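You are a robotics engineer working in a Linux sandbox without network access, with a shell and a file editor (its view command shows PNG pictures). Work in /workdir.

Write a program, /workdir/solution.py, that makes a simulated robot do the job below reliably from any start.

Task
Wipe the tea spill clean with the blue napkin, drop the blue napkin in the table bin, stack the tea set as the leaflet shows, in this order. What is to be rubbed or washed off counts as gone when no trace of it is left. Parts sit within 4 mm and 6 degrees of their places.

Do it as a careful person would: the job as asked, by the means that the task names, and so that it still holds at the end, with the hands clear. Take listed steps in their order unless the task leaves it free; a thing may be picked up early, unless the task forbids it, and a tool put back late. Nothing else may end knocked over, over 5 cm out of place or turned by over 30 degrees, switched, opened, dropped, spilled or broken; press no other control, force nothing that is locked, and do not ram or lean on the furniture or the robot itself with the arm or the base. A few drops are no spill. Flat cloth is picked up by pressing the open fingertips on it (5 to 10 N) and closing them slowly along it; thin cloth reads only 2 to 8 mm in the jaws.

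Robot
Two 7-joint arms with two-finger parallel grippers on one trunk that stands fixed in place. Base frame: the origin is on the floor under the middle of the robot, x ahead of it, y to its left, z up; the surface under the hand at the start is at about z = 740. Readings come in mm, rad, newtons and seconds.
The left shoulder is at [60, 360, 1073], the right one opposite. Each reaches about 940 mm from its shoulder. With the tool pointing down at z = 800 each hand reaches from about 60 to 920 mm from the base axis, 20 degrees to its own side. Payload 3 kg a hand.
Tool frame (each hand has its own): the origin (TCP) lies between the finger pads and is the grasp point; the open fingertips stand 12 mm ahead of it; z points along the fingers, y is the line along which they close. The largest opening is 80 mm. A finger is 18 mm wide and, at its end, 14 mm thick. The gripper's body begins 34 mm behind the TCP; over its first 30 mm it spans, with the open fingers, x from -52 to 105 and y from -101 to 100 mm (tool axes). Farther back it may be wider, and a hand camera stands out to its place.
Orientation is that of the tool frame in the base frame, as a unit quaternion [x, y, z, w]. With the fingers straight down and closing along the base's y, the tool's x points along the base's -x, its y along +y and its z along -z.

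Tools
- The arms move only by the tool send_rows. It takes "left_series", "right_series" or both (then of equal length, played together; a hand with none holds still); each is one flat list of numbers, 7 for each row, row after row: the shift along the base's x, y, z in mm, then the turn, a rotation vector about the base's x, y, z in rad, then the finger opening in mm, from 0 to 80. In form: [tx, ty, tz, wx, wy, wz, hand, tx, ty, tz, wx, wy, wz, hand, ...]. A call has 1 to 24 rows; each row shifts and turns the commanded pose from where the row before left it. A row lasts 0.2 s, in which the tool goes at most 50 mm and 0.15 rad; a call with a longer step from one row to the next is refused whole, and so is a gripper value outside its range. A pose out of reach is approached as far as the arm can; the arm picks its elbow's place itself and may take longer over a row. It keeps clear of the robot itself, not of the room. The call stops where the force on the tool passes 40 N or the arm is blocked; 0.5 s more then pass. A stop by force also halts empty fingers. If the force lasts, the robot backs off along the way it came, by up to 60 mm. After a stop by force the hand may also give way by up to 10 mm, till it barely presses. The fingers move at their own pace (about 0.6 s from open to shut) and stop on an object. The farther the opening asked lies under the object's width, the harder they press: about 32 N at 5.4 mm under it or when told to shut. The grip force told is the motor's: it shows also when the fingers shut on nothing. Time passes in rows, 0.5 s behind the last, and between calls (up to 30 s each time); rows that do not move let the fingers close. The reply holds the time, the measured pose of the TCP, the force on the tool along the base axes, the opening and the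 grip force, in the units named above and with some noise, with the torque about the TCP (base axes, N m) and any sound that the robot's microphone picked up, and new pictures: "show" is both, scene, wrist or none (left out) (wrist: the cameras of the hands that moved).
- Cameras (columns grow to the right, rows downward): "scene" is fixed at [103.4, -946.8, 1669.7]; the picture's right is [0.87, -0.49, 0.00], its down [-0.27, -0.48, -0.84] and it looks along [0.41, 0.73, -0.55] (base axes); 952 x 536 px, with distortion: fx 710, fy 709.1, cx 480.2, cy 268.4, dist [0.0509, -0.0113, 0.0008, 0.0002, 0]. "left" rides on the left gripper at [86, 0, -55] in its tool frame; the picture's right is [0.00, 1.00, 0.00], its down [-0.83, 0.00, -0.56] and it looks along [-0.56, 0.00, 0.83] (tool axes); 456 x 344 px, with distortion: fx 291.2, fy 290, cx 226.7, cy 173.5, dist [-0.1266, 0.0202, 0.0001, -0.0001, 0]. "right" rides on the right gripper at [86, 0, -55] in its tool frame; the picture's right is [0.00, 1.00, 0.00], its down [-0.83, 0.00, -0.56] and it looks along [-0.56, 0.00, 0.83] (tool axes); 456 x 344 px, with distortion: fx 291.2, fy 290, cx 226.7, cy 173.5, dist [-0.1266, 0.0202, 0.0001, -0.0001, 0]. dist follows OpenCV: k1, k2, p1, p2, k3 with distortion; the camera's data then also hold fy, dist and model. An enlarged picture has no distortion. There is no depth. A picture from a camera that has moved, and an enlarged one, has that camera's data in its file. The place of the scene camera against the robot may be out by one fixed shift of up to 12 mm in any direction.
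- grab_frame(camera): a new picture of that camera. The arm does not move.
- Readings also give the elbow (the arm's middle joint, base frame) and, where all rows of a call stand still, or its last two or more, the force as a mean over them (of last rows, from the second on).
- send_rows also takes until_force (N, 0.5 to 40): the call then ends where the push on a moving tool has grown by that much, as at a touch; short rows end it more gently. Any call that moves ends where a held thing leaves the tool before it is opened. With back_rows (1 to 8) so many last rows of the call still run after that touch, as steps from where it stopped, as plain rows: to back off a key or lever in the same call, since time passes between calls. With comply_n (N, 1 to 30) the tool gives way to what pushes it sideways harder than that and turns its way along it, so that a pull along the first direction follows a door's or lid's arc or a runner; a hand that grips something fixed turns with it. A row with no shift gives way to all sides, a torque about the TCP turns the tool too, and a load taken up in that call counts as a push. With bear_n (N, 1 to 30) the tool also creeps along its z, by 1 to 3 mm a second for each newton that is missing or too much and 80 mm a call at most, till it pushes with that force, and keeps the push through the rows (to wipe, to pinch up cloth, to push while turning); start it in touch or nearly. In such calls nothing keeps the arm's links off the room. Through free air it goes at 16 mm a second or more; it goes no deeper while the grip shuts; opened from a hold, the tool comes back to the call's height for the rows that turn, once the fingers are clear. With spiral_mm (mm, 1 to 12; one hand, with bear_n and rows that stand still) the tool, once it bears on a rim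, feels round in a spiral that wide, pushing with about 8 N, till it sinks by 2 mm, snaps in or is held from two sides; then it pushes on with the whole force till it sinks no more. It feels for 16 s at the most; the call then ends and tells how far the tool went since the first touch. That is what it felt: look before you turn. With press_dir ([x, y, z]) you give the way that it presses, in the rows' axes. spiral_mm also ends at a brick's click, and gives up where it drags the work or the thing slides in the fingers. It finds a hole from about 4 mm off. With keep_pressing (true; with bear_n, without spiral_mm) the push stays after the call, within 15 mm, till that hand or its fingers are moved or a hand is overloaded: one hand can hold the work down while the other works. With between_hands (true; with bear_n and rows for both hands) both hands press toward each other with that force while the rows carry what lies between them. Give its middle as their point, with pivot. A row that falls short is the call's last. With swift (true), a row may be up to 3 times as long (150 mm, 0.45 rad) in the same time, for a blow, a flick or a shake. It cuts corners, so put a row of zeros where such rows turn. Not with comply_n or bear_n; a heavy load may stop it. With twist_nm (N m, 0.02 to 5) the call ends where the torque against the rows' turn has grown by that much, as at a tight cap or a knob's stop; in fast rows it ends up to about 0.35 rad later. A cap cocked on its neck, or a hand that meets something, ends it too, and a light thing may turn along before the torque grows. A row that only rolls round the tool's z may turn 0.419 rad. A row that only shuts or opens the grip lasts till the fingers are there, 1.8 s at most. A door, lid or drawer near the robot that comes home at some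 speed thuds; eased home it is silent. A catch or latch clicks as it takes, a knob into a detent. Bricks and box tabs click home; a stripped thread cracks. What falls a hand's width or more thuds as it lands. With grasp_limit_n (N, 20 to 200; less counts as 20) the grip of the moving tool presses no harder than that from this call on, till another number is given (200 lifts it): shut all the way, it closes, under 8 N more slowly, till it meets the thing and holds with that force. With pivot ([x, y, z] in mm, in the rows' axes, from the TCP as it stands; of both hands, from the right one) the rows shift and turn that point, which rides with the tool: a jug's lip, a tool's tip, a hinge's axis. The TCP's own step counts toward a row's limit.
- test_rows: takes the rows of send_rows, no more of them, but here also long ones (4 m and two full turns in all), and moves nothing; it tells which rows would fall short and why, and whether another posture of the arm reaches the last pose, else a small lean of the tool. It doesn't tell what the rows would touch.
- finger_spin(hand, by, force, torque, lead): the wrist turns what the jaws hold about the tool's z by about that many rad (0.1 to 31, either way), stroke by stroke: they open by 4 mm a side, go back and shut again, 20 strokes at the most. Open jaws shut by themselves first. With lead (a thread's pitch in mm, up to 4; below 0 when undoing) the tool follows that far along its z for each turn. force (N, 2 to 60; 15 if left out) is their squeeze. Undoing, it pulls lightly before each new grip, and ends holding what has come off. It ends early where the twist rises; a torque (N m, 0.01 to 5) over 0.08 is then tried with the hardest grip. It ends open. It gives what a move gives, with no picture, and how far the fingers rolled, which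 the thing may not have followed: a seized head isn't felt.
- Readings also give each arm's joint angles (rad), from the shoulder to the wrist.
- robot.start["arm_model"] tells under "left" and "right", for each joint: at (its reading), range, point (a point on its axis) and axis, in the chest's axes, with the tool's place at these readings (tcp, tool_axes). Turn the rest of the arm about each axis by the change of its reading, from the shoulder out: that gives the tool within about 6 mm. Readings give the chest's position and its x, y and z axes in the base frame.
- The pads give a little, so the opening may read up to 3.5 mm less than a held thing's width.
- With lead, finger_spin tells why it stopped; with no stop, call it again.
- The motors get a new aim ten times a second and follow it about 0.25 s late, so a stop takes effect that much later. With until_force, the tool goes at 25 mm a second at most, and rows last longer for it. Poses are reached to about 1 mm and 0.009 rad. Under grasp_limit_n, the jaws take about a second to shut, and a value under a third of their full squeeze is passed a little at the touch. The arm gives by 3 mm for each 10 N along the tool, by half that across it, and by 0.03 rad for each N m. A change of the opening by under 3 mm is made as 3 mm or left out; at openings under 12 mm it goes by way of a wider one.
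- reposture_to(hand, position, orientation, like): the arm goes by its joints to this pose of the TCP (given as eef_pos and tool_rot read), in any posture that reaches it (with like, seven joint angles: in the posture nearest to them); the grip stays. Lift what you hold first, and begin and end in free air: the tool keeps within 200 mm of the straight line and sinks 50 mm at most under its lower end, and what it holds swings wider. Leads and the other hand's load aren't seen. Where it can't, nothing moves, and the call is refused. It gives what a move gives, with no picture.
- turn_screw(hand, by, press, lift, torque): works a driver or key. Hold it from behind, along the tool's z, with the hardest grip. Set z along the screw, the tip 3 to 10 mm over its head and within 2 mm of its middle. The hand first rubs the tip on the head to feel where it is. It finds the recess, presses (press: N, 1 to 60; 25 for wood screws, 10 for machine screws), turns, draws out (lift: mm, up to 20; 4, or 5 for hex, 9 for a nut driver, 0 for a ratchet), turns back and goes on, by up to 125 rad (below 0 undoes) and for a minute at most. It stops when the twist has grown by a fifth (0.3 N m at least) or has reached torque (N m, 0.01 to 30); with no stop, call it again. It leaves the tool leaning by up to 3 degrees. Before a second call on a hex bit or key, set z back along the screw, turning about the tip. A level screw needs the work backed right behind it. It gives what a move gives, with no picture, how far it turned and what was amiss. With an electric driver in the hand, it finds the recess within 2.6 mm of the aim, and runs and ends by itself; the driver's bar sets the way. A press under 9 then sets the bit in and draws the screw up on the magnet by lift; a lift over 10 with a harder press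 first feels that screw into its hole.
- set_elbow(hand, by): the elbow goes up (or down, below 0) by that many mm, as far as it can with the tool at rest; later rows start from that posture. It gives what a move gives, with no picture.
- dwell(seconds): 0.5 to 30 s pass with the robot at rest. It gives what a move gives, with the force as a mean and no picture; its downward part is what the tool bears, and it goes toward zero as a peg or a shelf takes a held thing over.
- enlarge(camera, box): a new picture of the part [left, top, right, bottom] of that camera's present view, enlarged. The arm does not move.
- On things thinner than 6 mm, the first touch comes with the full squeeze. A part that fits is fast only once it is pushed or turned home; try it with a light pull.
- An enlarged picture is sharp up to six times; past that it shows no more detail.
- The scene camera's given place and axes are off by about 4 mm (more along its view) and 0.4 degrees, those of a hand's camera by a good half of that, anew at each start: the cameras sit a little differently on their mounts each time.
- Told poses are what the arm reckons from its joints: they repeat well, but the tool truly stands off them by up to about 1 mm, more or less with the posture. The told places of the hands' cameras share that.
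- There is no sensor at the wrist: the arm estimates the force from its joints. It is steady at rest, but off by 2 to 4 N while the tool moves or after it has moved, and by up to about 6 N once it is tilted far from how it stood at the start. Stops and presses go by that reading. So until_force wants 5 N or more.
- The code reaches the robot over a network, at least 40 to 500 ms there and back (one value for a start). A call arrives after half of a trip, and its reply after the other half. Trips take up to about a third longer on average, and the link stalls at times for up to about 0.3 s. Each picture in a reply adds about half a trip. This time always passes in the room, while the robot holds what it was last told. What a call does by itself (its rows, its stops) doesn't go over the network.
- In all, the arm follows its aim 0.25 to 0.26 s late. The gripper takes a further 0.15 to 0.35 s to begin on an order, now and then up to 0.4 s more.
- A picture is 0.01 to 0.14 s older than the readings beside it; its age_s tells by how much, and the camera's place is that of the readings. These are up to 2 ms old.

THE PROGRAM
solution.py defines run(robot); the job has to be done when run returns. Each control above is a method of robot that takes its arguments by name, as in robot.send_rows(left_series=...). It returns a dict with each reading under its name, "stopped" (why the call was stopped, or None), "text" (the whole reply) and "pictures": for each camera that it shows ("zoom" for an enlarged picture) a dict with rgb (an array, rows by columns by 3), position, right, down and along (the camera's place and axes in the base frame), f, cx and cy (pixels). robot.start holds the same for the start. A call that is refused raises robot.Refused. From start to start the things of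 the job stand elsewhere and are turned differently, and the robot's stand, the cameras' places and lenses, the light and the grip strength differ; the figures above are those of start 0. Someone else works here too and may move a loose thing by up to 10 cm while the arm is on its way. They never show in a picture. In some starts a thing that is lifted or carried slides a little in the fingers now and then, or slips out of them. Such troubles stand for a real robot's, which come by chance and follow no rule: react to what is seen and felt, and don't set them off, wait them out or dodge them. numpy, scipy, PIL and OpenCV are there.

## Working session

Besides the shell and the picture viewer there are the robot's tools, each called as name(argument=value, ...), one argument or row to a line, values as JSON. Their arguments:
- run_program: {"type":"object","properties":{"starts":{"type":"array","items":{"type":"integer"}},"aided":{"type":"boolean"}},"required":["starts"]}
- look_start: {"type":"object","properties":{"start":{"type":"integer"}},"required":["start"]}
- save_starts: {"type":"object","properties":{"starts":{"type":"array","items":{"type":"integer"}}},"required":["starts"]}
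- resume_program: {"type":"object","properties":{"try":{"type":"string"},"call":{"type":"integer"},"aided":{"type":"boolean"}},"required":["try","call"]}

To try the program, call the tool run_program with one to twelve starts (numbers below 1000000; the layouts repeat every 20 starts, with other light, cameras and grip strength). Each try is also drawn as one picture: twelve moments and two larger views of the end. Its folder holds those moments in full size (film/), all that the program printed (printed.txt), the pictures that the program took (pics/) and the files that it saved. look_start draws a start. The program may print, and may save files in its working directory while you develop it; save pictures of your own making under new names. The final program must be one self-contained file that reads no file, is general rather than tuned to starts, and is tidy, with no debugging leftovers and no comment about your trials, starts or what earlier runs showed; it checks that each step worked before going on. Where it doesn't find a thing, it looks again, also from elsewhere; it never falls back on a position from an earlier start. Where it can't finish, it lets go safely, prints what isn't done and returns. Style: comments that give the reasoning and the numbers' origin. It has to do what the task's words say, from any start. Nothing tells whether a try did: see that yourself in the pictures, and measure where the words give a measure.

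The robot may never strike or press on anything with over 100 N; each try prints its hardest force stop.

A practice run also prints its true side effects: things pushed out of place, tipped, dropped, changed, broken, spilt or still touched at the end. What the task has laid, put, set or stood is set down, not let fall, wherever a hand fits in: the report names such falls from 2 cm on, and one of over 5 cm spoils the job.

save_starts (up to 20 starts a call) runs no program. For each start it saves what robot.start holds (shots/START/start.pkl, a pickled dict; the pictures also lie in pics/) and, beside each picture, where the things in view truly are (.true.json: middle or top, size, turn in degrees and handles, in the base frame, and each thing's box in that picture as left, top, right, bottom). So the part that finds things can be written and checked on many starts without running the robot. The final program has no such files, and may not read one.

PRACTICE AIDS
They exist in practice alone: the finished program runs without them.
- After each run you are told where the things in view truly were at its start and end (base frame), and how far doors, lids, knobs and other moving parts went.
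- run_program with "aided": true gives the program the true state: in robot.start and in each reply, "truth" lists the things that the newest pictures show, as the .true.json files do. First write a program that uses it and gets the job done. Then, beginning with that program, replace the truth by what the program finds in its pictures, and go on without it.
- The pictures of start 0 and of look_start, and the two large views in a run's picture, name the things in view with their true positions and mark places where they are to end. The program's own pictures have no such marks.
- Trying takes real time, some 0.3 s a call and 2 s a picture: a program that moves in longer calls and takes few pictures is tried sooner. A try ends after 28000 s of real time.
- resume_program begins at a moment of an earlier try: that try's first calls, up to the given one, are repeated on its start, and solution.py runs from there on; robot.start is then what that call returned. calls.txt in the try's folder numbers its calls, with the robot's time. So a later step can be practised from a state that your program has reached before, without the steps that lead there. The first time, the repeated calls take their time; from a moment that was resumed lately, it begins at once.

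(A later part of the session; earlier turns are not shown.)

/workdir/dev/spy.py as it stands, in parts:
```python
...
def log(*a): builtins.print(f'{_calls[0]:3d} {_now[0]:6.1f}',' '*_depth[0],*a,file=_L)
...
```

run_program(
  starts=[8,9,10,11,12,13,14,15,16,17,18,19],
  aided=true,
)

```text
start 8: the program ran to its end; ended at 508 s after 295 calls; force stops 0; side effects: none; picture: runs/015_start8/film.png
truly, at the start (base frame, mm): blue napkin middle [645.0, 125.0, 759.0], its own corners [[578.0, 161.0, 750.0], [607.0, 59.0, 752.0], [712.0, 89.0, 751.0], [684.0, 191.0, 751.0]], 100% lying open; table bin top [803.0, 211.0, 744.0], turned 4.0 degrees; square trivet middle [803.0, -81.0, 743.0], turned 81.0 degrees; tea cup middle [619.0, -10.0, 773.0], turned -30.0 degrees; teapot middle [797.0, -300.0, 777.0], turned -27.0 degrees; tea strainer middle [595.0, -352.0, 771.0], turned -80.0 degrees; teapot lid middle [655.0, -147.0, 756.0], turned 7.0 degrees; table bin middle [803.0, 211.0, 790.0], turned 4.0 degrees
truly, at the end (base frame, mm): blue napkin middle [802.0, 217.0, 753.0], its own corners [[746.0, 246.0, 745.0], [798.0, 164.0, 773.0], [814.0, 208.0, 776.0], [820.0, 254.0, 775.0]], 50% lying open; table bin top [803.0, 211.0, 744.0], turned 4.0 degrees; square trivet middle [803.0, -81.0, 743.0], turned 81.0 degrees; tea cup middle [799.0, -98.0, 780.0], turned -100.0 degrees; teapot middle [802.0, -79.0, 841.0], turned -99.0 degrees; tea strainer middle [595.0, -352.0, 771.0], turned -80.0 degrees; teapot lid middle [655.0, -147.0, 756.0], turned 7.0 degrees
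Trying to put the napkin's block back: can't see the block
Trying to put the napkin's block back: stopped in row 8 (right hand): the held thing left the tool; the commanded pose is now the measured one
Trying to stack the tea set: no way to move the strainer
Trying to stack the tea set: no way to move the strainer
Trying to stack the tea set: no way to move the strainer
Trying to stack the tea set: no way to move the strainer
Not done: stack the tea set

start 9: the program ran to its end; ended at 459 s after 238 calls; force stops 0; side effects: none; picture: runs/015_start9/film.png
truly, at the start (base frame, mm): blue napkin middle [645.0, 215.0, 759.0], its own corners [[590.0, 267.0, 750.0], [590.0, 162.0, 752.0], [700.0, 162.0, 751.0], [700.0, 268.0, 751.0]], 100% lying open; tea spill middle [630.0, 75.0, 740.0], turned 0.0 degrees; square trivet middle [775.0, 15.0, 743.0], turned 175.0 degrees; tea cup middle [607.0, 5.0, 773.0], turned -117.0 degrees; teapot middle [775.0, -300.0, 777.0], turned 74.0 degrees; tea strainer middle [598.0, -296.0, 771.0], turned 67.0 degrees; teapot lid middle [645.0, -193.0, 756.0], turned -7.0 degrees
truly, at the end (base frame, mm): square trivet middle [775.0, 15.0, 743.0], turned 175.0 degrees; tea cup middle [775.0, -1.0, 780.0], turned -95.0 degrees; teapot middle [778.0, 17.0, 841.0], turned -96.0 degrees; tea strainer middle [776.0, 15.0, 857.0], turned 77.0 degrees; teapot lid middle [775.0, 15.0, 897.0], turned 6.0 degrees
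Done.

start 10: the program ran to its end; ended at 380 s after 236 calls; force stops 0; side effects: none; picture: runs/015_start10/film.png
truly, at the start (base frame, mm): blue napkin middle [645.0, 365.0, 759.0], its own corners [[590.0, 417.0, 750.0], [590.0, 312.0, 752.0], [700.0, 312.0, 751.0], [700.0, 418.0, 751.0]], 100% lying open; tea spill middle [630.0, 225.0, 740.0], turned 0.0 degrees; square trivet middle [796.0, 151.0, 743.0], turned -94.0 degrees; tea cup middle [602.0, 34.0, 773.0], turned 104.0 degrees; teapot middle [744.0, -144.0, 777.0], turned -126.0 degrees; tea strainer middle [599.0, -112.0, 771.0], turned -22.0 degrees; teapot lid middle [601.0, -214.0, 756.0], turned 173.0 degrees
truly, at the end (base frame, mm): blue napkin middle [829.0, 366.0, 751.0], its own corners [[789.0, 428.0, 761.0], [778.0, 334.0, 744.0], [879.0, 316.0, 748.0], [875.0, 396.0, 753.0]], 67% lying open; table bin top [841.0, 368.0, 744.0], turned -6.0 degrees; square trivet middle [796.0, 151.0, 743.0], turned -94.0 degrees; tea cup middle [796.0, 134.0, 780.0], turned -94.0 degrees; teapot middle [796.0, 153.0, 841.0], turned -94.0 degrees; tea strainer middle [796.0, 152.0, 857.0], turned 6.0 degrees; teapot lid middle [795.0, 151.0, 897.0], turned -156.0 degrees; napkin rest middle [645.0, 365.0, 751.0], turned -90.0 degrees
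Trying to stack the tea set: the teapot is not where it should be
Done.

start 11: the program ran to its end; ended at 443 s after 243 calls; force stops 0; side effects: none; picture: runs/015_start11/film.png
truly, at the start (base frame, mm): blue napkin middle [771.0, 269.0, 759.0], its own corners [[755.0, 343.0, 750.0], [696.0, 256.0, 752.0], [787.0, 195.0, 751.0], [846.0, 282.0, 751.0]], 100% lying open; tea spill middle [630.0, 225.0, 740.0], turned 0.0 degrees; square trivet middle [789.0, 98.0, 743.0], turned -98.0 degrees; tea cup middle [606.0, 140.0, 773.0], turned -30.0 degrees; teapot middle [778.0, -112.0, 777.0], turned 125.0 degrees; tea strainer middle [613.0, -196.0, 771.0], turned 158.0 degrees; teapot lid middle [612.0, -19.0, 756.0], turned -8.0 degrees
truly, at the end (base frame, mm): blue napkin middle [924.0, 370.0, 750.0], its own corners [[894.0, 317.0, 745.0], [971.0, 346.0, 745.0], [964.0, 398.0, 744.0], [871.0, 395.0, 747.0]], 53% lying open; square trivet middle [789.0, 98.0, 743.0], turned -98.0 degrees; tea cup middle [784.0, 80.0, 780.0], turned -98.0 degrees; teapot middle [788.0, 99.0, 841.0], turned -99.0 degrees; tea strainer middle [613.0, -196.0, 771.0], turned 158.0 degrees; teapot lid middle [612.0, -19.0, 756.0], turned -8.0 degrees
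Trying to stack the tea set: no way to move the strainer
Trying to stack the tea set: no way to move the strainer
Trying to stack the tea set: no way to move the strainer
Trying to stack the tea set: no way to move the strainer
Not done: stack the tea set

start 12: the program ran to its end; ended at 463 s after 270 calls; force stops 0; side effects: none; picture: runs/015_start12/film.png
truly, at the start (base frame, mm): blue napkin middle [645.0, 315.0, 759.0], its own corners [[590.0, 367.0, 750.0], [590.0, 262.0, 752.0], [700.0, 262.0, 751.0], [700.0, 368.0, 751.0]], 100% lying open; square trivet middle [785.0, 93.0, 743.0], turned -105.0 degrees; tea cup middle [610.0, 146.0, 773.0], turned -85.0 degrees; teapot middle [739.0, -151.0, 777.0], turned -147.0 degrees; tea strainer middle [580.0, -224.0, 771.0], turned -108.0 degrees; teapot lid middle [635.0, -3.0, 756.0], turned 11.0 degrees
truly, at the end (base frame, mm): square trivet middle [785.0, 93.0, 743.0], turned -105.0 degrees; tea cup middle [782.0, 76.0, 780.0], turned -104.0 degrees; teapot middle [786.0, 93.0, 841.0], turned -105.0 degrees; tea strainer middle [786.0, 93.0, 857.0], turned -77.0 degrees; teapot lid middle [787.0, 92.0, 897.0], turned 27.0 degrees; napkin rest middle [645.0, 315.0, 751.0], turned -90.0 degrees
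Trying to wipe the spill: the cup does not show in the fingers
Done.

start 13: the program ran to its end; ended at 307 s after 208 calls; force stops 0; side effects: none; picture: runs/015_start13/film.png
truly, at the start (base frame, mm): blue napkin middle [615.0, 104.0, 759.0], its own corners [[540.0, 116.0, 750.0], [599.0, 29.0, 752.0], [690.0, 91.0, 751.0], [631.0, 178.0, 751.0]], 100% lying open; table bin top [832.0, 212.0, 744.0], turned -17.0 degrees; square trivet middle [789.0, -3.0, 743.0], turned -92.0 degrees; tea cup middle [614.0, -27.0, 773.0], turned -103.0 degrees; teapot middle [757.0, -323.0, 777.0], turned -80.0 degrees; tea strainer middle [736.0, -140.0, 771.0], turned -162.0 degrees; teapot lid middle [606.0, -193.0, 756.0], turned -26.0 degrees; napkin rest middle [615.0, 104.0, 751.0], turned -56.0 degrees; table bin middle [832.0, 212.0, 790.0], turned -17.0 degrees
truly, at the end (base frame, mm): blue napkin middle [622.0, -362.0, 755.0], its own corners [[550.0, -354.0, 745.0], [605.0, -432.0, 741.0], [693.0, -368.0, 740.0], [638.0, -291.0, 747.0]], 90% lying open; tea spill middle [630.0, 75.0, 740.0], turned 0.0 degrees; square trivet middle [789.0, -3.0, 743.0], turned -92.0 degrees; tea cup middle [576.0, 264.0, 773.0], turned -102.0 degrees; teapot middle [757.0, -323.0, 777.0], turned -80.0 degrees; tea strainer middle [736.0, -140.0, 771.0], turned -162.0 degrees; teapot lid middle [606.0, -193.0, 756.0], turned -26.0 degrees; napkin rest middle [620.0, -360.0, 751.0], turned -56.0 degrees
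Trying to wipe the spill: the hand does not fit over the napkin
Trying to wipe the spill: the hand does not fit over the napkin
Trying to wipe the spill: the hand does not fit over the napkin
Trying to wipe the spill: the hand does not fit over the napkin
Not done: wipe the spill; drop the napkin in the bin; put the napkin's block back; stack the tea set

start 14: the program ran to its end; ended at 827 s after 399 calls; force stops 0; side effects: none; picture: runs/015_start14/film.png
truly, at the start (base frame, mm): blue napkin middle [656.0, 274.0, 759.0], its own corners [[610.0, 334.0, 750.0], [594.0, 230.0, 752.0], [702.0, 213.0, 751.0], [719.0, 317.0, 751.0]], 100% lying open; tea spill middle [630.0, 225.0, 740.0], turned 0.0 degrees; square trivet middle [773.0, 135.0, 743.0], turned -87.0 degrees; tea cup middle [630.0, 130.0, 773.0], turned 89.0 degrees; teapot middle [704.0, -57.0, 777.0], turned 98.0 degrees; tea strainer middle [802.0, -202.0, 771.0], turned -10.0 degrees; teapot lid middle [598.0, -6.0, 756.0], turned -1.0 degrees
truly, at the end (base frame, mm): blue napkin middle [827.0, 360.0, 751.0], its own corners [[804.0, 426.0, 760.0], [770.0, 350.0, 744.0], [845.0, 290.0, 758.0], [886.0, 369.0, 750.0]], 68% lying open; table bin top [839.0, 354.0, 744.0], turned -25.0 degrees; square trivet middle [773.0, 135.0, 743.0], turned -87.0 degrees; tea cup middle [774.0, 118.0, 780.0], turned -84.0 degrees; teapot middle [771.0, 137.0, 841.0], turned -87.0 degrees; tea strainer middle [579.0, -100.0, 771.0], turned 6.0 degrees; teapot lid middle [598.0, -6.0, 756.0], turned -1.0 degrees
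Trying to put the napkin's block back: can't see the block
Trying to stack the tea set: the teapot is not where it should be
Trying to stack the tea set: no way to move the strainer
Trying to stack the tea set: no way to move the strainer
Trying to stack the tea set: no way to move the strainer
Not done: stack the tea set

start 15: the program ran to its end; ended at 463 s after 283 calls; force stops 0; side effects: none; picture: runs/015_start15/film.png
truly, at the start (base frame, mm): blue napkin middle [645.0, 165.0, 759.0], its own corners [[590.0, 217.0, 750.0], [590.0, 112.0, 752.0], [700.0, 112.0, 751.0], [700.0, 218.0, 751.0]], 100% lying open; tea spill middle [630.0, 25.0, 740.0], turned 0.0 degrees; table bin top [856.0, 137.0, 744.0], turned 10.0 degrees; square trivet middle [787.0, -87.0, 743.0], turned -85.0 degrees; tea cup middle [613.0, -106.0, 773.0], turned -173.0 degrees; teapot middle [736.0, -337.0, 777.0], turned 102.0 degrees; tea strainer middle [560.0, -403.0, 771.0], turned -105.0 degrees; teapot lid middle [589.0, -264.0, 756.0], turned -12.0 degrees; table bin middle [856.0, 137.0, 790.0], turned 10.0 degrees
truly, at the end (base frame, mm): blue napkin middle [839.0, 156.0, 751.0], its own corners [[796.0, 193.0, 746.0], [833.0, 102.0, 751.0], [902.0, 151.0, 744.0], [843.0, 205.0, 744.0]], 56% lying open; table bin top [856.0, 137.0, 744.0], turned 10.0 degrees; square trivet middle [787.0, -87.0, 743.0], turned -85.0 degrees; tea cup middle [790.0, -104.0, 780.0], turned -86.0 degrees; teapot middle [788.0, -85.0, 841.0], turned -84.0 degrees; tea strainer middle [789.0, -87.0, 857.0], turned -100.0 degrees; teapot lid middle [790.0, -87.0, 897.0], turned -6.0 degrees
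Done.

start 16: the program ran to its end; ended at 246 s after 179 calls; force stops 0; side effects: none; picture: runs/015_start16/film.png
truly, at the start (base frame, mm): blue napkin middle [709.0, 162.0, 759.0], its own corners [[638.0, 188.0, 750.0], [681.0, 91.0, 752.0], [781.0, 136.0, 751.0], [739.0, 233.0, 751.0]], 100% lying open; tea spill middle [630.0, 125.0, 740.0], turned 0.0 degrees; square trivet middle [750.0, -40.0, 743.0], turned 87.0 degrees; tea cup middle [575.0, 100.0, 773.0], turned 121.0 degrees; teapot middle [734.0, -284.0, 777.0], turned 145.0 degrees; tea strainer middle [578.0, -254.0, 771.0], turned -38.0 degrees; teapot lid middle [603.0, -58.0, 756.0], turned -83.0 degrees; napkin rest middle [709.0, 162.0, 751.0], turned -66.0 degrees; table bin middle [896.0, 277.0, 790.0], turned -3.0 degrees
truly, at the end (base frame, mm): blue napkin middle [618.0, -399.0, 757.0], its own corners [[548.0, -375.0, 746.0], [588.0, -468.0, 750.0], [688.0, -423.0, 750.0], [647.0, -331.0, 747.0]], 94% lying open; tea spill middle [630.0, 125.0, 740.0], turned 0.0 degrees; square trivet middle [750.0, -40.0, 743.0], turned 87.0 degrees; tea cup middle [693.0, 310.0, 773.0], turned 121.0 degrees; teapot middle [734.0, -284.0, 777.0], turned 145.0 degrees; tea strainer middle [578.0, -254.0, 771.0], turned -38.0 degrees; teapot lid middle [603.0, -58.0, 756.0], turned -83.0 degrees; napkin rest middle [618.0, -400.0, 751.0], turned -66.0 degrees
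Trying to wipe the spill: the hand does not fit over the napkin
Trying to wipe the spill: the hand does not fit over the napkin
Trying to wipe the spill: the hand does not fit over the napkin
Trying to wipe the spill: the hand does not fit over the napkin
Not done: wipe the spill; drop the napkin in the bin; put the napkin's block back; stack the tea set

start 17: the program ran to its end; ended at 558 s after 351 calls; force stops 0; side effects: none; picture: runs/015_start17/film.png
truly, at the start (base frame, mm): blue napkin middle [617.0, 267.0, 759.0], its own corners [[569.0, 326.0, 750.0], [556.0, 221.0, 752.0], [665.0, 209.0, 751.0], [678.0, 313.0, 751.0]], 100% lying open; table bin top [863.0, 367.0, 744.0], turned 19.0 degrees; square trivet middle [776.0, 129.0, 743.0], turned -92.0 degrees; tea cup middle [641.0, 139.0, 773.0], turned -88.0 degrees; teapot middle [758.0, -161.0, 777.0], turned 57.0 degrees; tea strainer middle [611.0, -220.0, 771.0], turned 148.0 degrees; teapot lid middle [599.0, -73.0, 756.0], turned -31.0 degrees
truly, at the end (base frame, mm): blue napkin middle [845.0, 372.0, 752.0], its own corners [[793.0, 368.0, 779.0], [820.0, 321.0, 744.0], [903.0, 374.0, 762.0], [869.0, 423.0, 753.0]], 58% lying open; table bin top [863.0, 367.0, 744.0], turned 19.0 degrees; square trivet middle [777.0, 130.0, 743.0], turned -92.0 degrees; tea cup middle [777.0, 114.0, 780.0], turned -93.0 degrees; teapot middle [779.0, 133.0, 841.0], turned -92.0 degrees; tea strainer middle [779.0, 130.0, 857.0], turned -154.0 degrees; teapot lid middle [779.0, 130.0, 897.0], turned -3.0 degrees
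Trying to put the napkin's block back: can't see the block
Done.

start 18: the program ran to its end; ended at 381 s after 238 calls; force stops 0; side effects: none; picture: runs/015_start18/film.png
truly, at the start (base frame, mm): blue napkin middle [645.0, 265.0, 759.0], its own corners [[590.0, 317.0, 750.0], [590.0, 212.0, 752.0], [700.0, 212.0, 751.0], [700.0, 318.0, 751.0]], 100% lying open; tea spill middle [630.0, 125.0, 740.0], turned 0.0 degrees; square trivet middle [761.0, -10.0, 743.0], turned -92.0 degrees; tea cup middle [599.0, 5.0, 773.0], turned 125.0 degrees; teapot middle [708.0, -254.0, 777.0], turned 84.0 degrees; tea strainer middle [546.0, -239.0, 771.0], turned 56.0 degrees; teapot lid middle [597.0, -119.0, 756.0], turned -10.0 degrees
truly, at the end (base frame, mm): blue napkin middle [905.0, 289.0, 751.0], its own corners [[854.0, 245.0, 752.0], [934.0, 246.0, 744.0], [951.0, 331.0, 747.0], [872.0, 328.0, 744.0]], 56% lying open; table bin top [924.0, 274.0, 744.0], turned 5.0 degrees; square trivet middle [761.0, -10.0, 743.0], turned -92.0 degrees; tea cup middle [761.0, -26.0, 780.0], turned -91.0 degrees; teapot middle [760.0, -7.0, 841.0], turned -91.0 degrees; tea strainer middle [762.0, -9.0, 857.0], turned 69.0 degrees; teapot lid middle [762.0, -9.0, 897.0], turned -12.0 degrees
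Done.

start 19: the program ran to its end; ended at 206 s after 134 calls; force stops 0; side effects: none; picture: runs/015_start19/film.png
truly, at the start (base frame, mm): blue napkin middle [713.0, 172.0, 759.0], its own corners [[650.0, 213.0, 750.0], [669.0, 110.0, 752.0], [777.0, 130.0, 751.0], [758.0, 234.0, 751.0]], 100% lying open; tea spill middle [630.0, 125.0, 740.0], turned 0.0 degrees; square trivet middle [748.0, -64.0, 743.0], turned -178.0 degrees; tea cup middle [585.0, 88.0, 773.0], turned 82.0 degrees; teapot middle [748.0, -273.0, 777.0], turned 38.0 degrees; tea strainer middle [593.0, -267.0, 771.0], turned -128.0 degrees; teapot lid middle [587.0, -114.0, 756.0], turned -29.0 degrees
truly, at the end (base frame, mm): blue napkin middle [713.0, 172.0, 759.0], its own corners [[650.0, 213.0, 750.0], [669.0, 110.0, 752.0], [777.0, 130.0, 751.0], [758.0, 234.0, 751.0]], 100% lying open; tea spill middle [630.0, 125.0, 740.0], turned 0.0 degrees; square trivet middle [748.0, -64.0, 743.0], turned -178.0 degrees; tea cup middle [703.0, 317.0, 773.0], turned 81.0 degrees; teapot middle [748.0, -273.0, 777.0], turned 38.0 degrees; tea strainer middle [593.0, -267.0, 771.0], turned -128.0 degrees; teapot lid middle [587.0, -114.0, 756.0], turned -29.0 degrees
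Trying to wipe the spill: no way to move the block
Trying to wipe the spill: no way to move the block
Trying to wipe the spill: no way to move the block
Trying to wipe the spill: no way to move the block
Not done: wipe the spill; drop the napkin in the bin; put the napkin's block back; stack the tea set
```

```bash
cd /workdir; cat > dev/lg.sh <<'E'
#!/bin/sh
# lg.sh run from-pattern n
sed -n "/$2/,\$p" /workdir/runs/$1/log.txt | grep "sup 0\|= cost\|truth moved\|PRINT\|= True \[\|!\| #.* w \|= .* \[[0-9.]*, [0-9.]*, [0-9.]*, " | sed 's/ cpu.*//; s/  */ /g; s/intool//; s/ t0.0//; s/\.0\b//g' | cut -d' ' -f3- | cut -c1-170 | head -${3:-30}
E
chmod +x dev/lg.sh; dev/lg.sh 015_start9 "stack_part teapot" 50 | grep -v "False\|True trivet"; echo; dev/lg.sh 015_start12 "wipe" 8; for s in 8 10 14 17; do grep -A7 take_napkin runs/015_start$s/log.txt | grep "=" | cut -c1-100; done
```

```text
= cost 3.4 right [ 774.8 -296.4 814.1] y-16 l-7 -> [775.1 15.5 877.8] y174 l-7 
= True cup[778.7 15.4 747. ] y-95.4 sup 0.80 true [776.5 15.9] z[747, 813] yaw -95 tilt 0
= teapot [0.39, 79.48, 89.41, 47.4]
= True teapot[ 774.8 -297.6 739.5] y74.3 sup 0.89 true [ 775.6 -298.1] z[740, 814] yaw 74 tilt 0
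= 0.00 #26 teapot[ 774.9 -297.5 831.8] y74.3 w 25.5 true [ 775.6 -298.1] z[832, 906] yaw 74 tilt 0
= 0.00 #27 teapot[777.4 15.7 832.6] y-95.5 t0.1 w 25.5 true [776.8 16. ] z[833, 908] yaw -96 tilt 0
= True teapot[779.7 15.4 803.4] y-95.4 sup 0.86 true [777.8 15. ] z[804, 878] yaw -96 tilt 0
= strainer [0.34, 0.59, 92.21, 47.46]
= cost 4.9 right [ 598.8 -295.2 802.1] y0 l7 -> [778.8 15.2 887.5] y10 l7 
= True teapot[777.5 15.5 803.4] y-95.5 sup 0.85 true [777.8 15. ] z[804, 878] yaw -96 tilt 0
= True cup[776.7 16.1 746.5] y-94.7 sup 0.67 true [776.5 15.9] z[747, 813] yaw -95 tilt 0
= strainer [0.38, 0.55, 92, 47.46]
= True strainer[ 598.2 -296.3 739. ] y0 sup 0.88 true [ 598. -296.] z[740, 802] yaw 67 tilt 0
= 0.00 #31 strainer[ 598.4 -295.9 897.3] y0 w 15.8 true [ 598. -297.] z[898, 960] yaw 67 tilt 0
= 0.00 #32 strainer[777.6 15.5 898. ] y9.9 t0.2 w 15.8 true [777. 15.] z[898, 961] yaw 77 tilt 0
= True strainer[776.7 14.8 825.1] y9.7 sup 0.88 true [776. 15.] z[826, 888] yaw 77 tilt 0
= True teapot[777.4 15.5 803.5] y-95.5 sup 0.80 true [777.8 15. ] z[804, 878] yaw -96 tilt 0
= True cup[776.4 16.2 746.7] y-94.7 sup 0.65 true [776.5 15.9] z[747, 813] yaw -95 tilt 0
= lid [0.34, 0.53, 0.39, 58.72]
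= cost 4.2 right [ 719.4 -165.8 772.6] y30 l7 -> [775.8 15.3 911.2] y40 l7 
= True strainer[776.5 14.3 825.5] y9.7 sup 0.87 true [776. 15.] z[826, 888] yaw 77 tilt 0
= True teapot[777.2 14.8 804.3] y-95.6 sup 0.74 true [777.8 15. ] z[804, 878] yaw -96 tilt 0
= lid [0.51, 0.6, 0.45, 58.65]
= True lid[ 718.9 -166.8 739.7] y0 sup 0.82 true [ 719. -167.] z[740, 773] yaw -3 tilt 0
= 0.00 #36 lid[ 718.8 -167.2 907.5] y0 w 16.7 true [ 719. -167.] z[908, 941] yaw -3 tilt 0
= 0.00 #37 lid[775.7 13.9 907.6] y9.5 t0.2 w 16.7 true [776. 14.] z[908, 941] yaw 6 tilt 0
= True lid[775.4 14.9 879.6] y9.7 sup 0.73 true [775. 15.] z[880, 913] yaw 6 tilt 0
= True strainer[776.6 14.3 825.8] y9.7 sup 0.61 true [776. 15.] z[826, 888] yaw 77 tilt 0
= True teapot[777.3 15.2 804.3] y-95.7 sup 0.74 true [777.8 15. ] z[804, 878] yaw -96 tilt 0
= [0.49, 0.63, 0.5, 0.17]
PRINT Done.

26.7 = cost 0.1 right [608.4 162.5 805. ] y95 l0 -> [ 600. -100. 805.] y95 l0 
41.2 = True cup[607.7 162.5 739.5] y-84.7 sup 0.87 true [608.5 162.9] z[740, 806] yaw -85 tilt 0
51.5 PRINT Trying to wipe the spill: the cup does not show in the fingers
56.9 = True [608.7 163.4 818.8] F[2.4, 0.1, 1.6]
60.1 = True [607.3 162.3 818.7] F[1.2, 0.7, -0.9]
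63.4 = True [608.2 163.5 819.2] F[0.4, 0.5, 0]
108.9 = cost 0.1 left [604.2 201.1 805. ] y-69 l0 -> [ 600. -100. 805.] y-69 l0 
116 = True cup[605.9 202.6 739.2] y-84 sup 0.78 true [604.2 201.9] z[740, 806] yaw -84 tilt 0
110  155.1     = True [623.4 -39.6 775.8] F[-0.3, 1.2, -0.2] cpu 0.0
112  159.9    =  w 2.0 cpu 0.0
 34   41.9     = True napkin[645.5 365.9 738.5] y-179.7 t0.0 sup 0.86 true [645. 365.] z759.0 yaw No
 38   48.9     = True [646.2 366.  775. ] F[1.0, -1.6, -0.1] cpu 0.0
 40   59.5    =  w 1.9 cpu 0.1
122  222.8     = True [622.4 357.1 775.4] F[2.8, 1.7, 1.2] cpu 0.0
124  228.3    =  w 1.9 cpu 0.0
109  163.8     = True [601.4 123.  775.5] F[-0.1, 2.2, 2.2] cpu 0.0
111  169.7    =  w 2.0 cpu 0.0
```

```bash
cd /workdir && wc -l dev/p*.py && cat dev/build.sh
```

```text
  291 dev/p1_shapes.py
  214 dev/p2_vision.py
  152 dev/p3_find.py
  149 dev/p4_arm.py
  602 dev/p5_job.py
   25 dev/prof.py
 1433 total
#!/bin/sh
# build.sh [final]
cd /workdir; cat dev/p[0-9]_*.py > solution.py
[ "$1" = final ] || cat dev/spy.py >> solution.py
python3 -m py_compile solution.py; rm -rf __pycache__
```

```bash
cd /workdir && sed -n 1,420p dev/p5_job.py
```

```text
# ------------------------------------------------------------------ the job

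# How each thing is held: the TCP's height over its foot, the openings to come in and to hold
# with, and the width that the fingers then read.
Grip = namedtuple("Grip", "height enter hold width")
GRIPS = {
    # The vessels are held by fingers spread in the mouth, which centres them and keeps them level;
    # outside they are too wide or too sloped. Only the straight fingertips go in. 3 mm past the
    # wall press with about 10 N, far over their weight; much more and they jump when let go.
    "cup": Grip(65, 28, 43, 41.5),
    "teapot": Grip(73, 14, 27, 25.5),
    "strainer": Grip(61, 6, 17.5, 15.5),
    "lid": Grip(31.5, 44, 0, 16.5),  # by its knob
    "block": Grip(17, OPEN, 0, 46),  # across its width, with or without the napkin on it
}
# The leaflet: each part, what it sits on, and how high its foot is over the foot of that.
STACK = {"cup": ("trivet", 7), "teapot": ("cup", 57), "strainer": ("teapot", 22),
         "lid": ("strainer", 53.5)}
LEANS = np.arange(-21, 29, 7) * DEG  # leaning outward adds 3.5 mm of reach a degree
YAWS = np.arange(0, 360, 15) * DEG
AWKWARD = 9.0  # a move that costs more, as one with the greatest lean does, is split in two
SLIDE = 13.0  # the depth of the grips: a load that slides further is lost
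ATTEMPTS = 6  # for each step; after a trouble the hands draw back and all is looked for afresh

# A way to move a thing: the arm, its tool poses at both ends, and where the thing then stands.
Plan = namedtuple("Plan", "cost arm pick place goal")


def gap_to_gripper(points, pose, opening):
    """How near the gripper at that pose comes to any of the points."""
    local = pose.to_own(points[norm((points - pose.pos)[:, :2]) < 220])[:, None]
    low, high = gripper_boxes(opening).transpose(1, 0, 2)
    return norm(local - np.clip(local, low, high)).min(initial=100)


def hover(pose):
    """From here the camera sees what the pose is aimed at; the fingers clear any tea thing."""
    return pose.at_height(max(pose.pos[2] + 45, TABLE + 105))


class Job:
    """What is known of the table, and the steps of the task."""

    def __init__(self, robot):
        self.arms = [Arm(robot, "left"), Arm(robot, "right")]
        self.things = {}  # where each was last seen standing
        self.table = None
        self.draped = False  # whether the napkin lies on its block
        self.block_home = None  # where the block belongs, once it has been moved
        self.tea = np.zeros((0, 3))  # all the places where tea has been seen
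        self.placings = Counter()  # how often each part has been set on the stack

    def others(self, *names):
        """The things but for those named; one that is carried counts where it is now."""
        held = {arm.held.name: arm.held for arm in self.arms if arm.load}
        return [held.get(name, thing) for name, thing in self.things.items() if name not in names]

    def parts_on(self, name):
        """The parts that are stacked on a thing, from the bottom up."""
        for part, (base, height) in STACK.items():
            if base == name and {part, base} <= set(self.things):
                if norm(self.things[part].pos - self.things[base].pos - height * UP) < 25:
                    return [part, *self.parts_on(part)]
        return []

    def use(self, arm):
        """One arm works at a time."""
        for other in self.arms:
            if other is not arm:
                other.park()
        return arm

    def nearest_arm(self, point):
        free = [arm for arm in self.arms if arm.load is None]
        return min(free, key=lambda arm: norm(point - arm.shoulder))

    # ---- looking

    def survey(self):
        """Find everything. What does not show at first is looked for from further places."""
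        views = []
        for stations in ([(570, 100, 0), (570, 320, 0)],
                         [(680, 40, -40), (700, 300, 0), (600, 480, 15)]):
            for arm, (x, y, yaw) in product(self.arms, stations):
                pose = tool((x, y * arm.side, TABLE + 340), yaw * arm.side * DEG, -5 * DEG)
                self.use(arm).travel(pose)
                if not arm.calibrated:
                    arm.calibrate()
                views.append(arm.look())
            missing = self.take_stock(views)
            missing += [arm.name + " finger pads" for arm in self.arms if not arm.calibrated]
            if not missing:
                return
        raise Trouble("can't see the " + ", ".join(missing))

    def take_stock(self, views):
        """Update the things from far pictures. Gives the names of those that do not show."""
        needed = ["bin", "trivet", *STACK]
        for name in needed:
            self.locate(name, views)
        bare = bare_table(views)
        napkin, self.draped = find_napkin(views, bare)
        self.things.pop("napkin", None)
        if self.draped:
            self.things["block"] = Thing("block", napkin.pos, napkin.rot)
        else:
            self.locate("block", views)
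        if napkin:
            self.things["napkin"] = napkin
        self.table = Table(views, bare, self.others())
        return [name for name in needed if name not in self.things]

    def locate(self, name, views):
        """Keep what closer looks have told, if the thing or a part on it still shows there."""
        for part in [name, *self.parts_on(name)]:
            known = self.things.get(part)
            seen = known and confirm(known, views, self.others(part))
            if seen and norm(seen.skin - known.skin).max() < 7:  # far pictures err by 5 mm
                return
        self.things.pop(name, None)
        thing, trivet = find(name, views, self.others()), self.things.get("trivet")
        if thing and trivet and trivet.shape.depth(trivet.to_own(thing.pos + 3 * UP)) > 0:
            thing = thing.moved(trivet.shape.height * UP)
        if not thing and trivet and name in STACK and STACK[name][0] in self.things:
            thing = confirm(self.seat(name), views, self.others())  # it may have dropped in
        if thing:
            self.things[name] = thing

    def look_down(self, point, height, zoom=None):
        """A picture of a point by a free hand, from that high over it and a little this side."""
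        arm = self.use(self.nearest_arm(point))
        yaw = arm.azimuth(point)
        poses = [tool(point + height * UP - back * heading(yaw), yaw) for back in range(0, 600, 20)]
        arm.travel(next(pose for pose in poses if arm.spare_reach(pose) > 20))
        return arm.look(zoom)

    def measure(self, view, name, span=8):
        """Correct a thing's pose by a close picture. Tells whether it shows within `span` mm."""
        thing, others = self.things[name], self.others(name)
        thing = swivel(slide(thing, [view], others, span, 0.7), [view], others, 15 * DEG, 1.5 * DEG)
        thing = refine(thing, [view], others, CLOSE)
        if support(thing, [view], others) < SEEN:
            return False
        self.things[name] = thing
        if name == "napkin":
            self.things["block"] = Thing("block", thing.pos, thing.rot)
        return True

    def inspect(self, view, name):
        if not self.measure(view, name):
            raise Trouble(f"the {name} is not where it should be")
        return self.things[name]

    # ---- planning

    def obstacles(self, *ignored):
        """The skin of all other things. A napkin on its block goes with the block."""
        if "block" in ignored and self.draped:
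            ignored += ("napkin",)
        return np.vstack([thing.skin for thing in self.others(*ignored)])

    def cost(self, arm, pose, opening, obstacles):
        """How awkward a tool pose is; infinite if out of reach or within 8 mm of an obstacle."""
        cost = arm.strain(pose)
        if cost == np.inf or arm.spare_reach(pose.at_height(CRUISE + 20)) < 5:
            return np.inf
        gap = min(gap_to_gripper(obstacles, pose, opening),
                  self.table.headroom(np.vstack(gripper_corners(pose, opening))))
        return cost + max(0, 30 - gap) / 8 if gap > 8 else np.inf

    def holds(self, arm, thing, lean):
        """The cost and the tool's pose for each turn of the hand round the thing."""
        grip, obstacles = GRIPS[thing.name], self.obstacles(thing.name)
        point = thing.pos + (grip.height + 9 * abs(np.sin(lean))) * UP  # the tips' corners dip
        turns = YAWS[::12] if thing.name == "block" else YAWS
        poses = [tool(point, thing.yaw + yaw, lean) for yaw in turns]
        opening = max(grip.enter, grip.width)
        return [(self.cost(arm, pose, opening, obstacles), pose) for pose in poses]

    def plans(self, thing, goal, worst=np.inf):
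        """The ways to bring a thing to a goal in one grip, the best first."""
        found = []
        pairs = zip if thing.shape.period else product  # a round thing may end turned any way
        for arm, lean in product(self.arms, LEANS):
            for (a, pick), (b, place) in pairs(*(self.holds(arm, t, lean) for t in (thing, goal))):
                if (cost := a + b + (lean / (9 * DEG)) ** 2) < worst:
                    cost += 0.2 * abs(arm.roll(place) - arm.roll(pick))
                    found.append(Plan(cost, arm, pick, place, thing.carried(pick, place)))
        return sorted(found, key=lambda plan: plan.cost)

    def choose(self, plans):
        """The first of the best few plans that the robot itself says it can follow."""
        for plan in plans[:12]:
            pick, place = plan.pick.at_height(CRUISE), plan.place.at_height(CRUISE)
            if self.use(plan.arm).can_follow([pick, plan.pick, pick, place, plan.place, place]):
                return plan
        return None

    def free_spots(self, thing, near, spill=None):
        """Poses on the table with a finger's room all round the thing, those near a point first."""
        thing = thing.at(np.zeros(3), turn(thing.yaw * UP))
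        outline = thing.to_base(SHAPES["napkin" if thing.name == "block" else thing.name].skin)
        vacant = np.ones(CHART.shape[:2], bool)
        vacant[cells(self.obstacles(thing.name))] = False
        room = np.minimum(self.table.room + 10, inset(vacant))
        if spill is not None:  # beyond the sweep of the palm, or for low things of the napkin
            room = np.minimum(room, norm(CHART - spill) - (120 if thing.shape.height > 40 else 60))
        spots = CHART[::10, ::10].reshape(-1, 3)
        spots = spots[room[cells(spots[:, None] + outline)].min(1) > 25]
        effort = norm(spots - near) + spots[:, 0] / 2  # the table's front is the easiest to reach
        return [thing.moved(spot) for spot in spots[np.argsort(effort)]]

    # ---- moving things

    def take(self, arm, name, planned):
        """Look once more and grip the thing as planned."""
        grip, before = GRIPS[name], self.things[name]
        arm.travel(hover(planned))
        self.inspect(arm.look(), "napkin" if name == "block" and self.draped else name)
        pose = planned.carried(before, self.things[name])
        arm.fingers(grip.enter)
        arm.settle(pose.moved(28 * UP))
        if arm.lower(pose.pos[2], 4) and arm.pose.pos[2] > pose.pos[2] + 3:
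            raise Trouble(f"the fingers met something on their way to the {name}")
        arm.fingers(grip.hold)
        thing, across = self.things[name], arm.pose.rot[:, 1]  # the fingers centre it that way
        arm.load = thing.moved((arm.pose.pos - thing.pos) @ across * across * (1, 1, 0)), arm.pose
        self.check_hold(arm)

    def check_hold(self, arm):
        name = arm.held.name
        if abs(arm.width - GRIPS[name].width) > 3.5:
            raise Trouble(f"the fingers read {arm.width} mm, so they don't hold the {name}")

    def see_load(self, arm):
        """Check that the load is still in the fingers. Gives how far it has slid down in them."""
        self.check_hold(arm)
        if arm.held.name == "block":  # hidden under the napkin; its width tells that it is held
            return 0
        views, held = [arm.look()], arm.held
        fits = [refine(slide(held.moved(-sunk * UP), views, (), 2.5, 0.5), views, (), HELD)
                for sunk in np.linspace(0, SLIDE, 7)]
        shares = [support(fit, views) for fit in fits]
        if max(shares) < 0.45:  # less than for a standing thing, since the hand shades it
            raise Trouble(f"the {held.name} does not show in the fingers")
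        if max(shares) > shares[0] + 0.08:  # short of that, the grip itself tells the place best
            arm.load = fits[np.argmax(shares)], arm.pose
        return held.pos[2] - arm.held.pos[2]

    def clearance(self, arm, start, end):
        """The TCP's height at which the load clears all between two places, even if it slides."""
        held, obstacles = arm.held, self.obstacles(arm.held.name)
        aside = cKDTree(np.linspace(start, end, 50)[:, :2]).query(obstacles[:, :2])[0]
        # No load reaches further out than 80 mm; the hand does 130 mm, from 34 mm over the TCP.
        under_load, under_hand = (obstacles[aside < r, 2].max(initial=TABLE) for r in (90, 150))
        return max(under_load + SLIDE + 7 + arm.pose.pos[2] - held.pos[2], under_hand)

    def lift(self, arm, goal):
        arm.move(arm.pose.at_height(self.clearance(arm, arm.held.pos, goal.pos)))
        if self.see_load(arm) > SLIDE / 2:
            raise Trouble(f"the {arm.held.name} has slid too far in the fingers to be carried")

    def set_down(self, arm, goal):
        """Carry the load to the goal, lower it by feel and let go."""
        pose = arm.pose.carried(arm.held, goal)
        over = self.clearance(arm, goal.pos, goal.pos)
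        arm.travel(pose.at_height(over), self.clearance(arm, arm.held.pos, goal.pos))
        for _ in range(3):
            if goal.pos[2] > TABLE + 4:
                self.see_load(arm)
                pose = arm.pose.carried(arm.held, goal)
                arm.settle(pose.at_height(over))
            # The stop comes 0.25 s late, so the last bit goes slowly. 1 mm too deep is a 3 N push.
            arm.lower(pose.pos[2] + 8, 3) or arm.lower(pose.pos[2] - 1, 1.5)
            # An early touch on the table means that the load has slid; elsewhere it may be a rim.
            if arm.pose.pos[2] - pose.pos[2] < (4 if goal.pos[2] > TABLE + 4 else SLIDE):
                self.things[goal.name] = goal
                self.let_go(arm)
                return
            arm.move(pose.at_height(over), 15)
        raise Trouble(f"the {goal.name} does not go down into its place")

    def let_go(self, arm):
        grip, arm.load = GRIPS.get(arm.held.name), None
        arm.fingers(grip.enter if grip else OPEN)
        arm.move(hover(arm.pose), 15)
        arm.fingers(OPEN)

    def shift(self, name, goals):
        """Move a thing to the first of the goals on the table that an arm can bring it to."""
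        thing = self.things[name]
        plan = next(filter(None, (self.choose(self.plans(thing, goal)) for goal in goals)), None)
        if plan is None:
            raise Trouble(f"no way to move the {name}")
        self.take(plan.arm, name, plan.pick)
        self.lift(plan.arm, plan.goal)
        self.set_down(plan.arm, plan.goal)
        return plan.arm

    # ---- step 1: the spill

    def tea_near(self, point):
        """The places round a point where a close picture shows tea, however faint."""
        patch = point + grid(70, 0.5).reshape(281, 281, 3)
        view = self.look_down(point, 220, patch[::40, ::40].reshape(-1, 3))
        return traces(view, patch, self.others())

    def wipe_area(self):
        """Two opposite corners of what the fingertips sweep: all the tea seen, and 12 mm more."""
        return self.tea.min(0) + (-12, -12, 14), self.tea.max(0) + (12, 12, 14)

    def wipe_plan(self, arm):
        """The tool's yaw for wiping that has the fewest things in its way, and their names."""
        low, high = self.wipe_area()
        places = [low + (high - low) * (a, b, 0) for a, b in product((0, 0.5, 1), repeat=2)]
        options = []
        for yaw in YAWS:
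            poses = [tool(place, yaw) for place in places]
            names = {thing.name for thing in self.others("bin", "trivet")
                     if norm((thing.skin - np.clip(thing.skin, low, high))[:, :2]).min() < 25
                     or min(gap_to_gripper(thing.skin, pose, 3) for pose in poses) < 12}
            obstacles = self.obstacles(*names, "trivet")
            cost = max(self.cost(arm, pose, 3, obstacles) for pose in poses)
            if "napkin" in names and self.draped:
                names.add("block")
            names = [name for name in GRIPS if name in names]
            options.append((cost + 10 * len(names), yaw, names))
        cost, yaw, names = min(options)
        if cost == np.inf:
            raise Trouble("the hand does not fit over the spill")
        return yaw, names

    def set_aside(self, name, spill):
        thing = self.things[name]
        if name == "block" and self.block_home is None:
            self.block_home = thing
        self.shift(name, self.free_spots(thing, thing.pos, spill))

    def uncover(self, arm):
        """Find the whole spill and clear what stands on or near it. Gives the yaw to wipe with."""
        # If no tea shows, something stands on it; those with the widest feet are looked under first.
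        suspects = [name for name in ("cup", "block", "teapot") if name in self.things]
        for _ in range(8):
            hint = self.tea if len(self.tea) else self.table.tea
            if len(hint):
                self.tea = np.vstack([self.tea, self.tea_near(hint.mean(0))])
            if len(self.tea):
                yaw, names = self.wipe_plan(arm)
                if not names:
                    return yaw
                self.set_aside(names[0], self.tea.mean(0))
            elif suspects:
                name = suspects.pop(0)
                self.set_aside(name, self.things[name].pos)
            self.survey()
        raise Trouble("can't lay the spill bare")

    def take_napkin(self, arm):
        """Pinch the napkin up by its middle, as the task sheet tells."""
        if "napkin" not in self.things:
            raise Trouble("can't see the napkin")
        napkin, obstacles = self.things["napkin"], self.obstacles("napkin", "block")
        options = []
        for yaw in YAWS:
            # A wide pinch makes the deeper fold, but on the block both tips must bear on its top.
            opening = min(60, 32 / max(abs(np.cos(yaw)), 0.1)) if self.draped else 45
            pose = tool(napkin.pos + (36 if self.draped else 14) * UP, napkin.yaw + yaw)
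            options.append((self.cost(arm, pose, opening, obstacles) - opening / 10, opening, pose))
        cost, opening, pose = min(options, key=lambda option: option[0])
        if cost == np.inf:
            raise Trouble("the hand does not fit over the napkin")
        self.use(arm).travel(hover(pose))
        if self.draped:
            pose = pose.carried(napkin, self.inspect(arm.look(), "napkin"))
        arm.fingers(opening)
        arm.settle(pose.at_height(TABLE + 55))
        if not arm.lower(TABLE + 6, 2.5):
            raise Trouble("the fingers felt no napkin")
        arm.opening = 0
        arm.send([[0] * 6 + [opening * share] for share in np.clip(np.arange(7, -2, -1) / 6, 0, 1)],
                 bear_n=7)
        self.check_napkin(arm)
        arm.load, self.draped = (self.things.pop("napkin"), arm.pose), False
        arm.move(hover(arm.pose), 15)
        self.check_napkin(arm)

    def check_napkin(self, arm):
        if not 0.8 < arm.width < 12:  # the task sheet gives 2 to 8 mm
            arm.load = None
            arm.fingers(OPEN)
            raise Trouble("the napkin is not in the fingers")

    def rub(self, arm, yaw):
        """Rub the whole area in lanes that overlap, first one way and then across."""
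        low, high = self.wipe_area()
        path = []
        for lanes in (1, 0):
            shares = np.linspace(0, 1, int((high - low)[lanes] / 12) + 2)  # a tip is 18 mm wide
            ends = [(share, (k + end) % 2) for k, share in enumerate(shares) for end in (0, 1)]
            path += [low + (high - low) * ((b, a, 0) if lanes else (a, b, 0)) for a, b in ends]
        steps = np.diff(along(np.array(path), 14)[0], axis=0)
        self.use(arm).travel(hover(tool(path[0], yaw)))
        self.check_napkin(arm)
        if arm.lower(TABLE + 26, 5) or not arm.lower(TABLE + 6, 2.5):
            raise Trouble("the napkin did not come down on the table")
        arm.send([[*step, 0, 0, 0, 0] for step in [np.zeros(3)] * 2 + list(steps)], bear_n=8)
        arm.move(hover(arm.pose), 15)
        self.check_napkin(arm)

    def wipe(self):
        arm = self.nearest_arm(self.things["bin"].pos)
        yaw = self.uncover(arm)
        self.take_napkin(arm)
        for _ in range(4):
            self.rub(arm, yaw)
            left = self.tea_near(self.tea.mean(0))
            if not len(left):
                return
            self.tea = np.vstack([self.tea, left])
        raise Trouble("traces of tea are left")
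```

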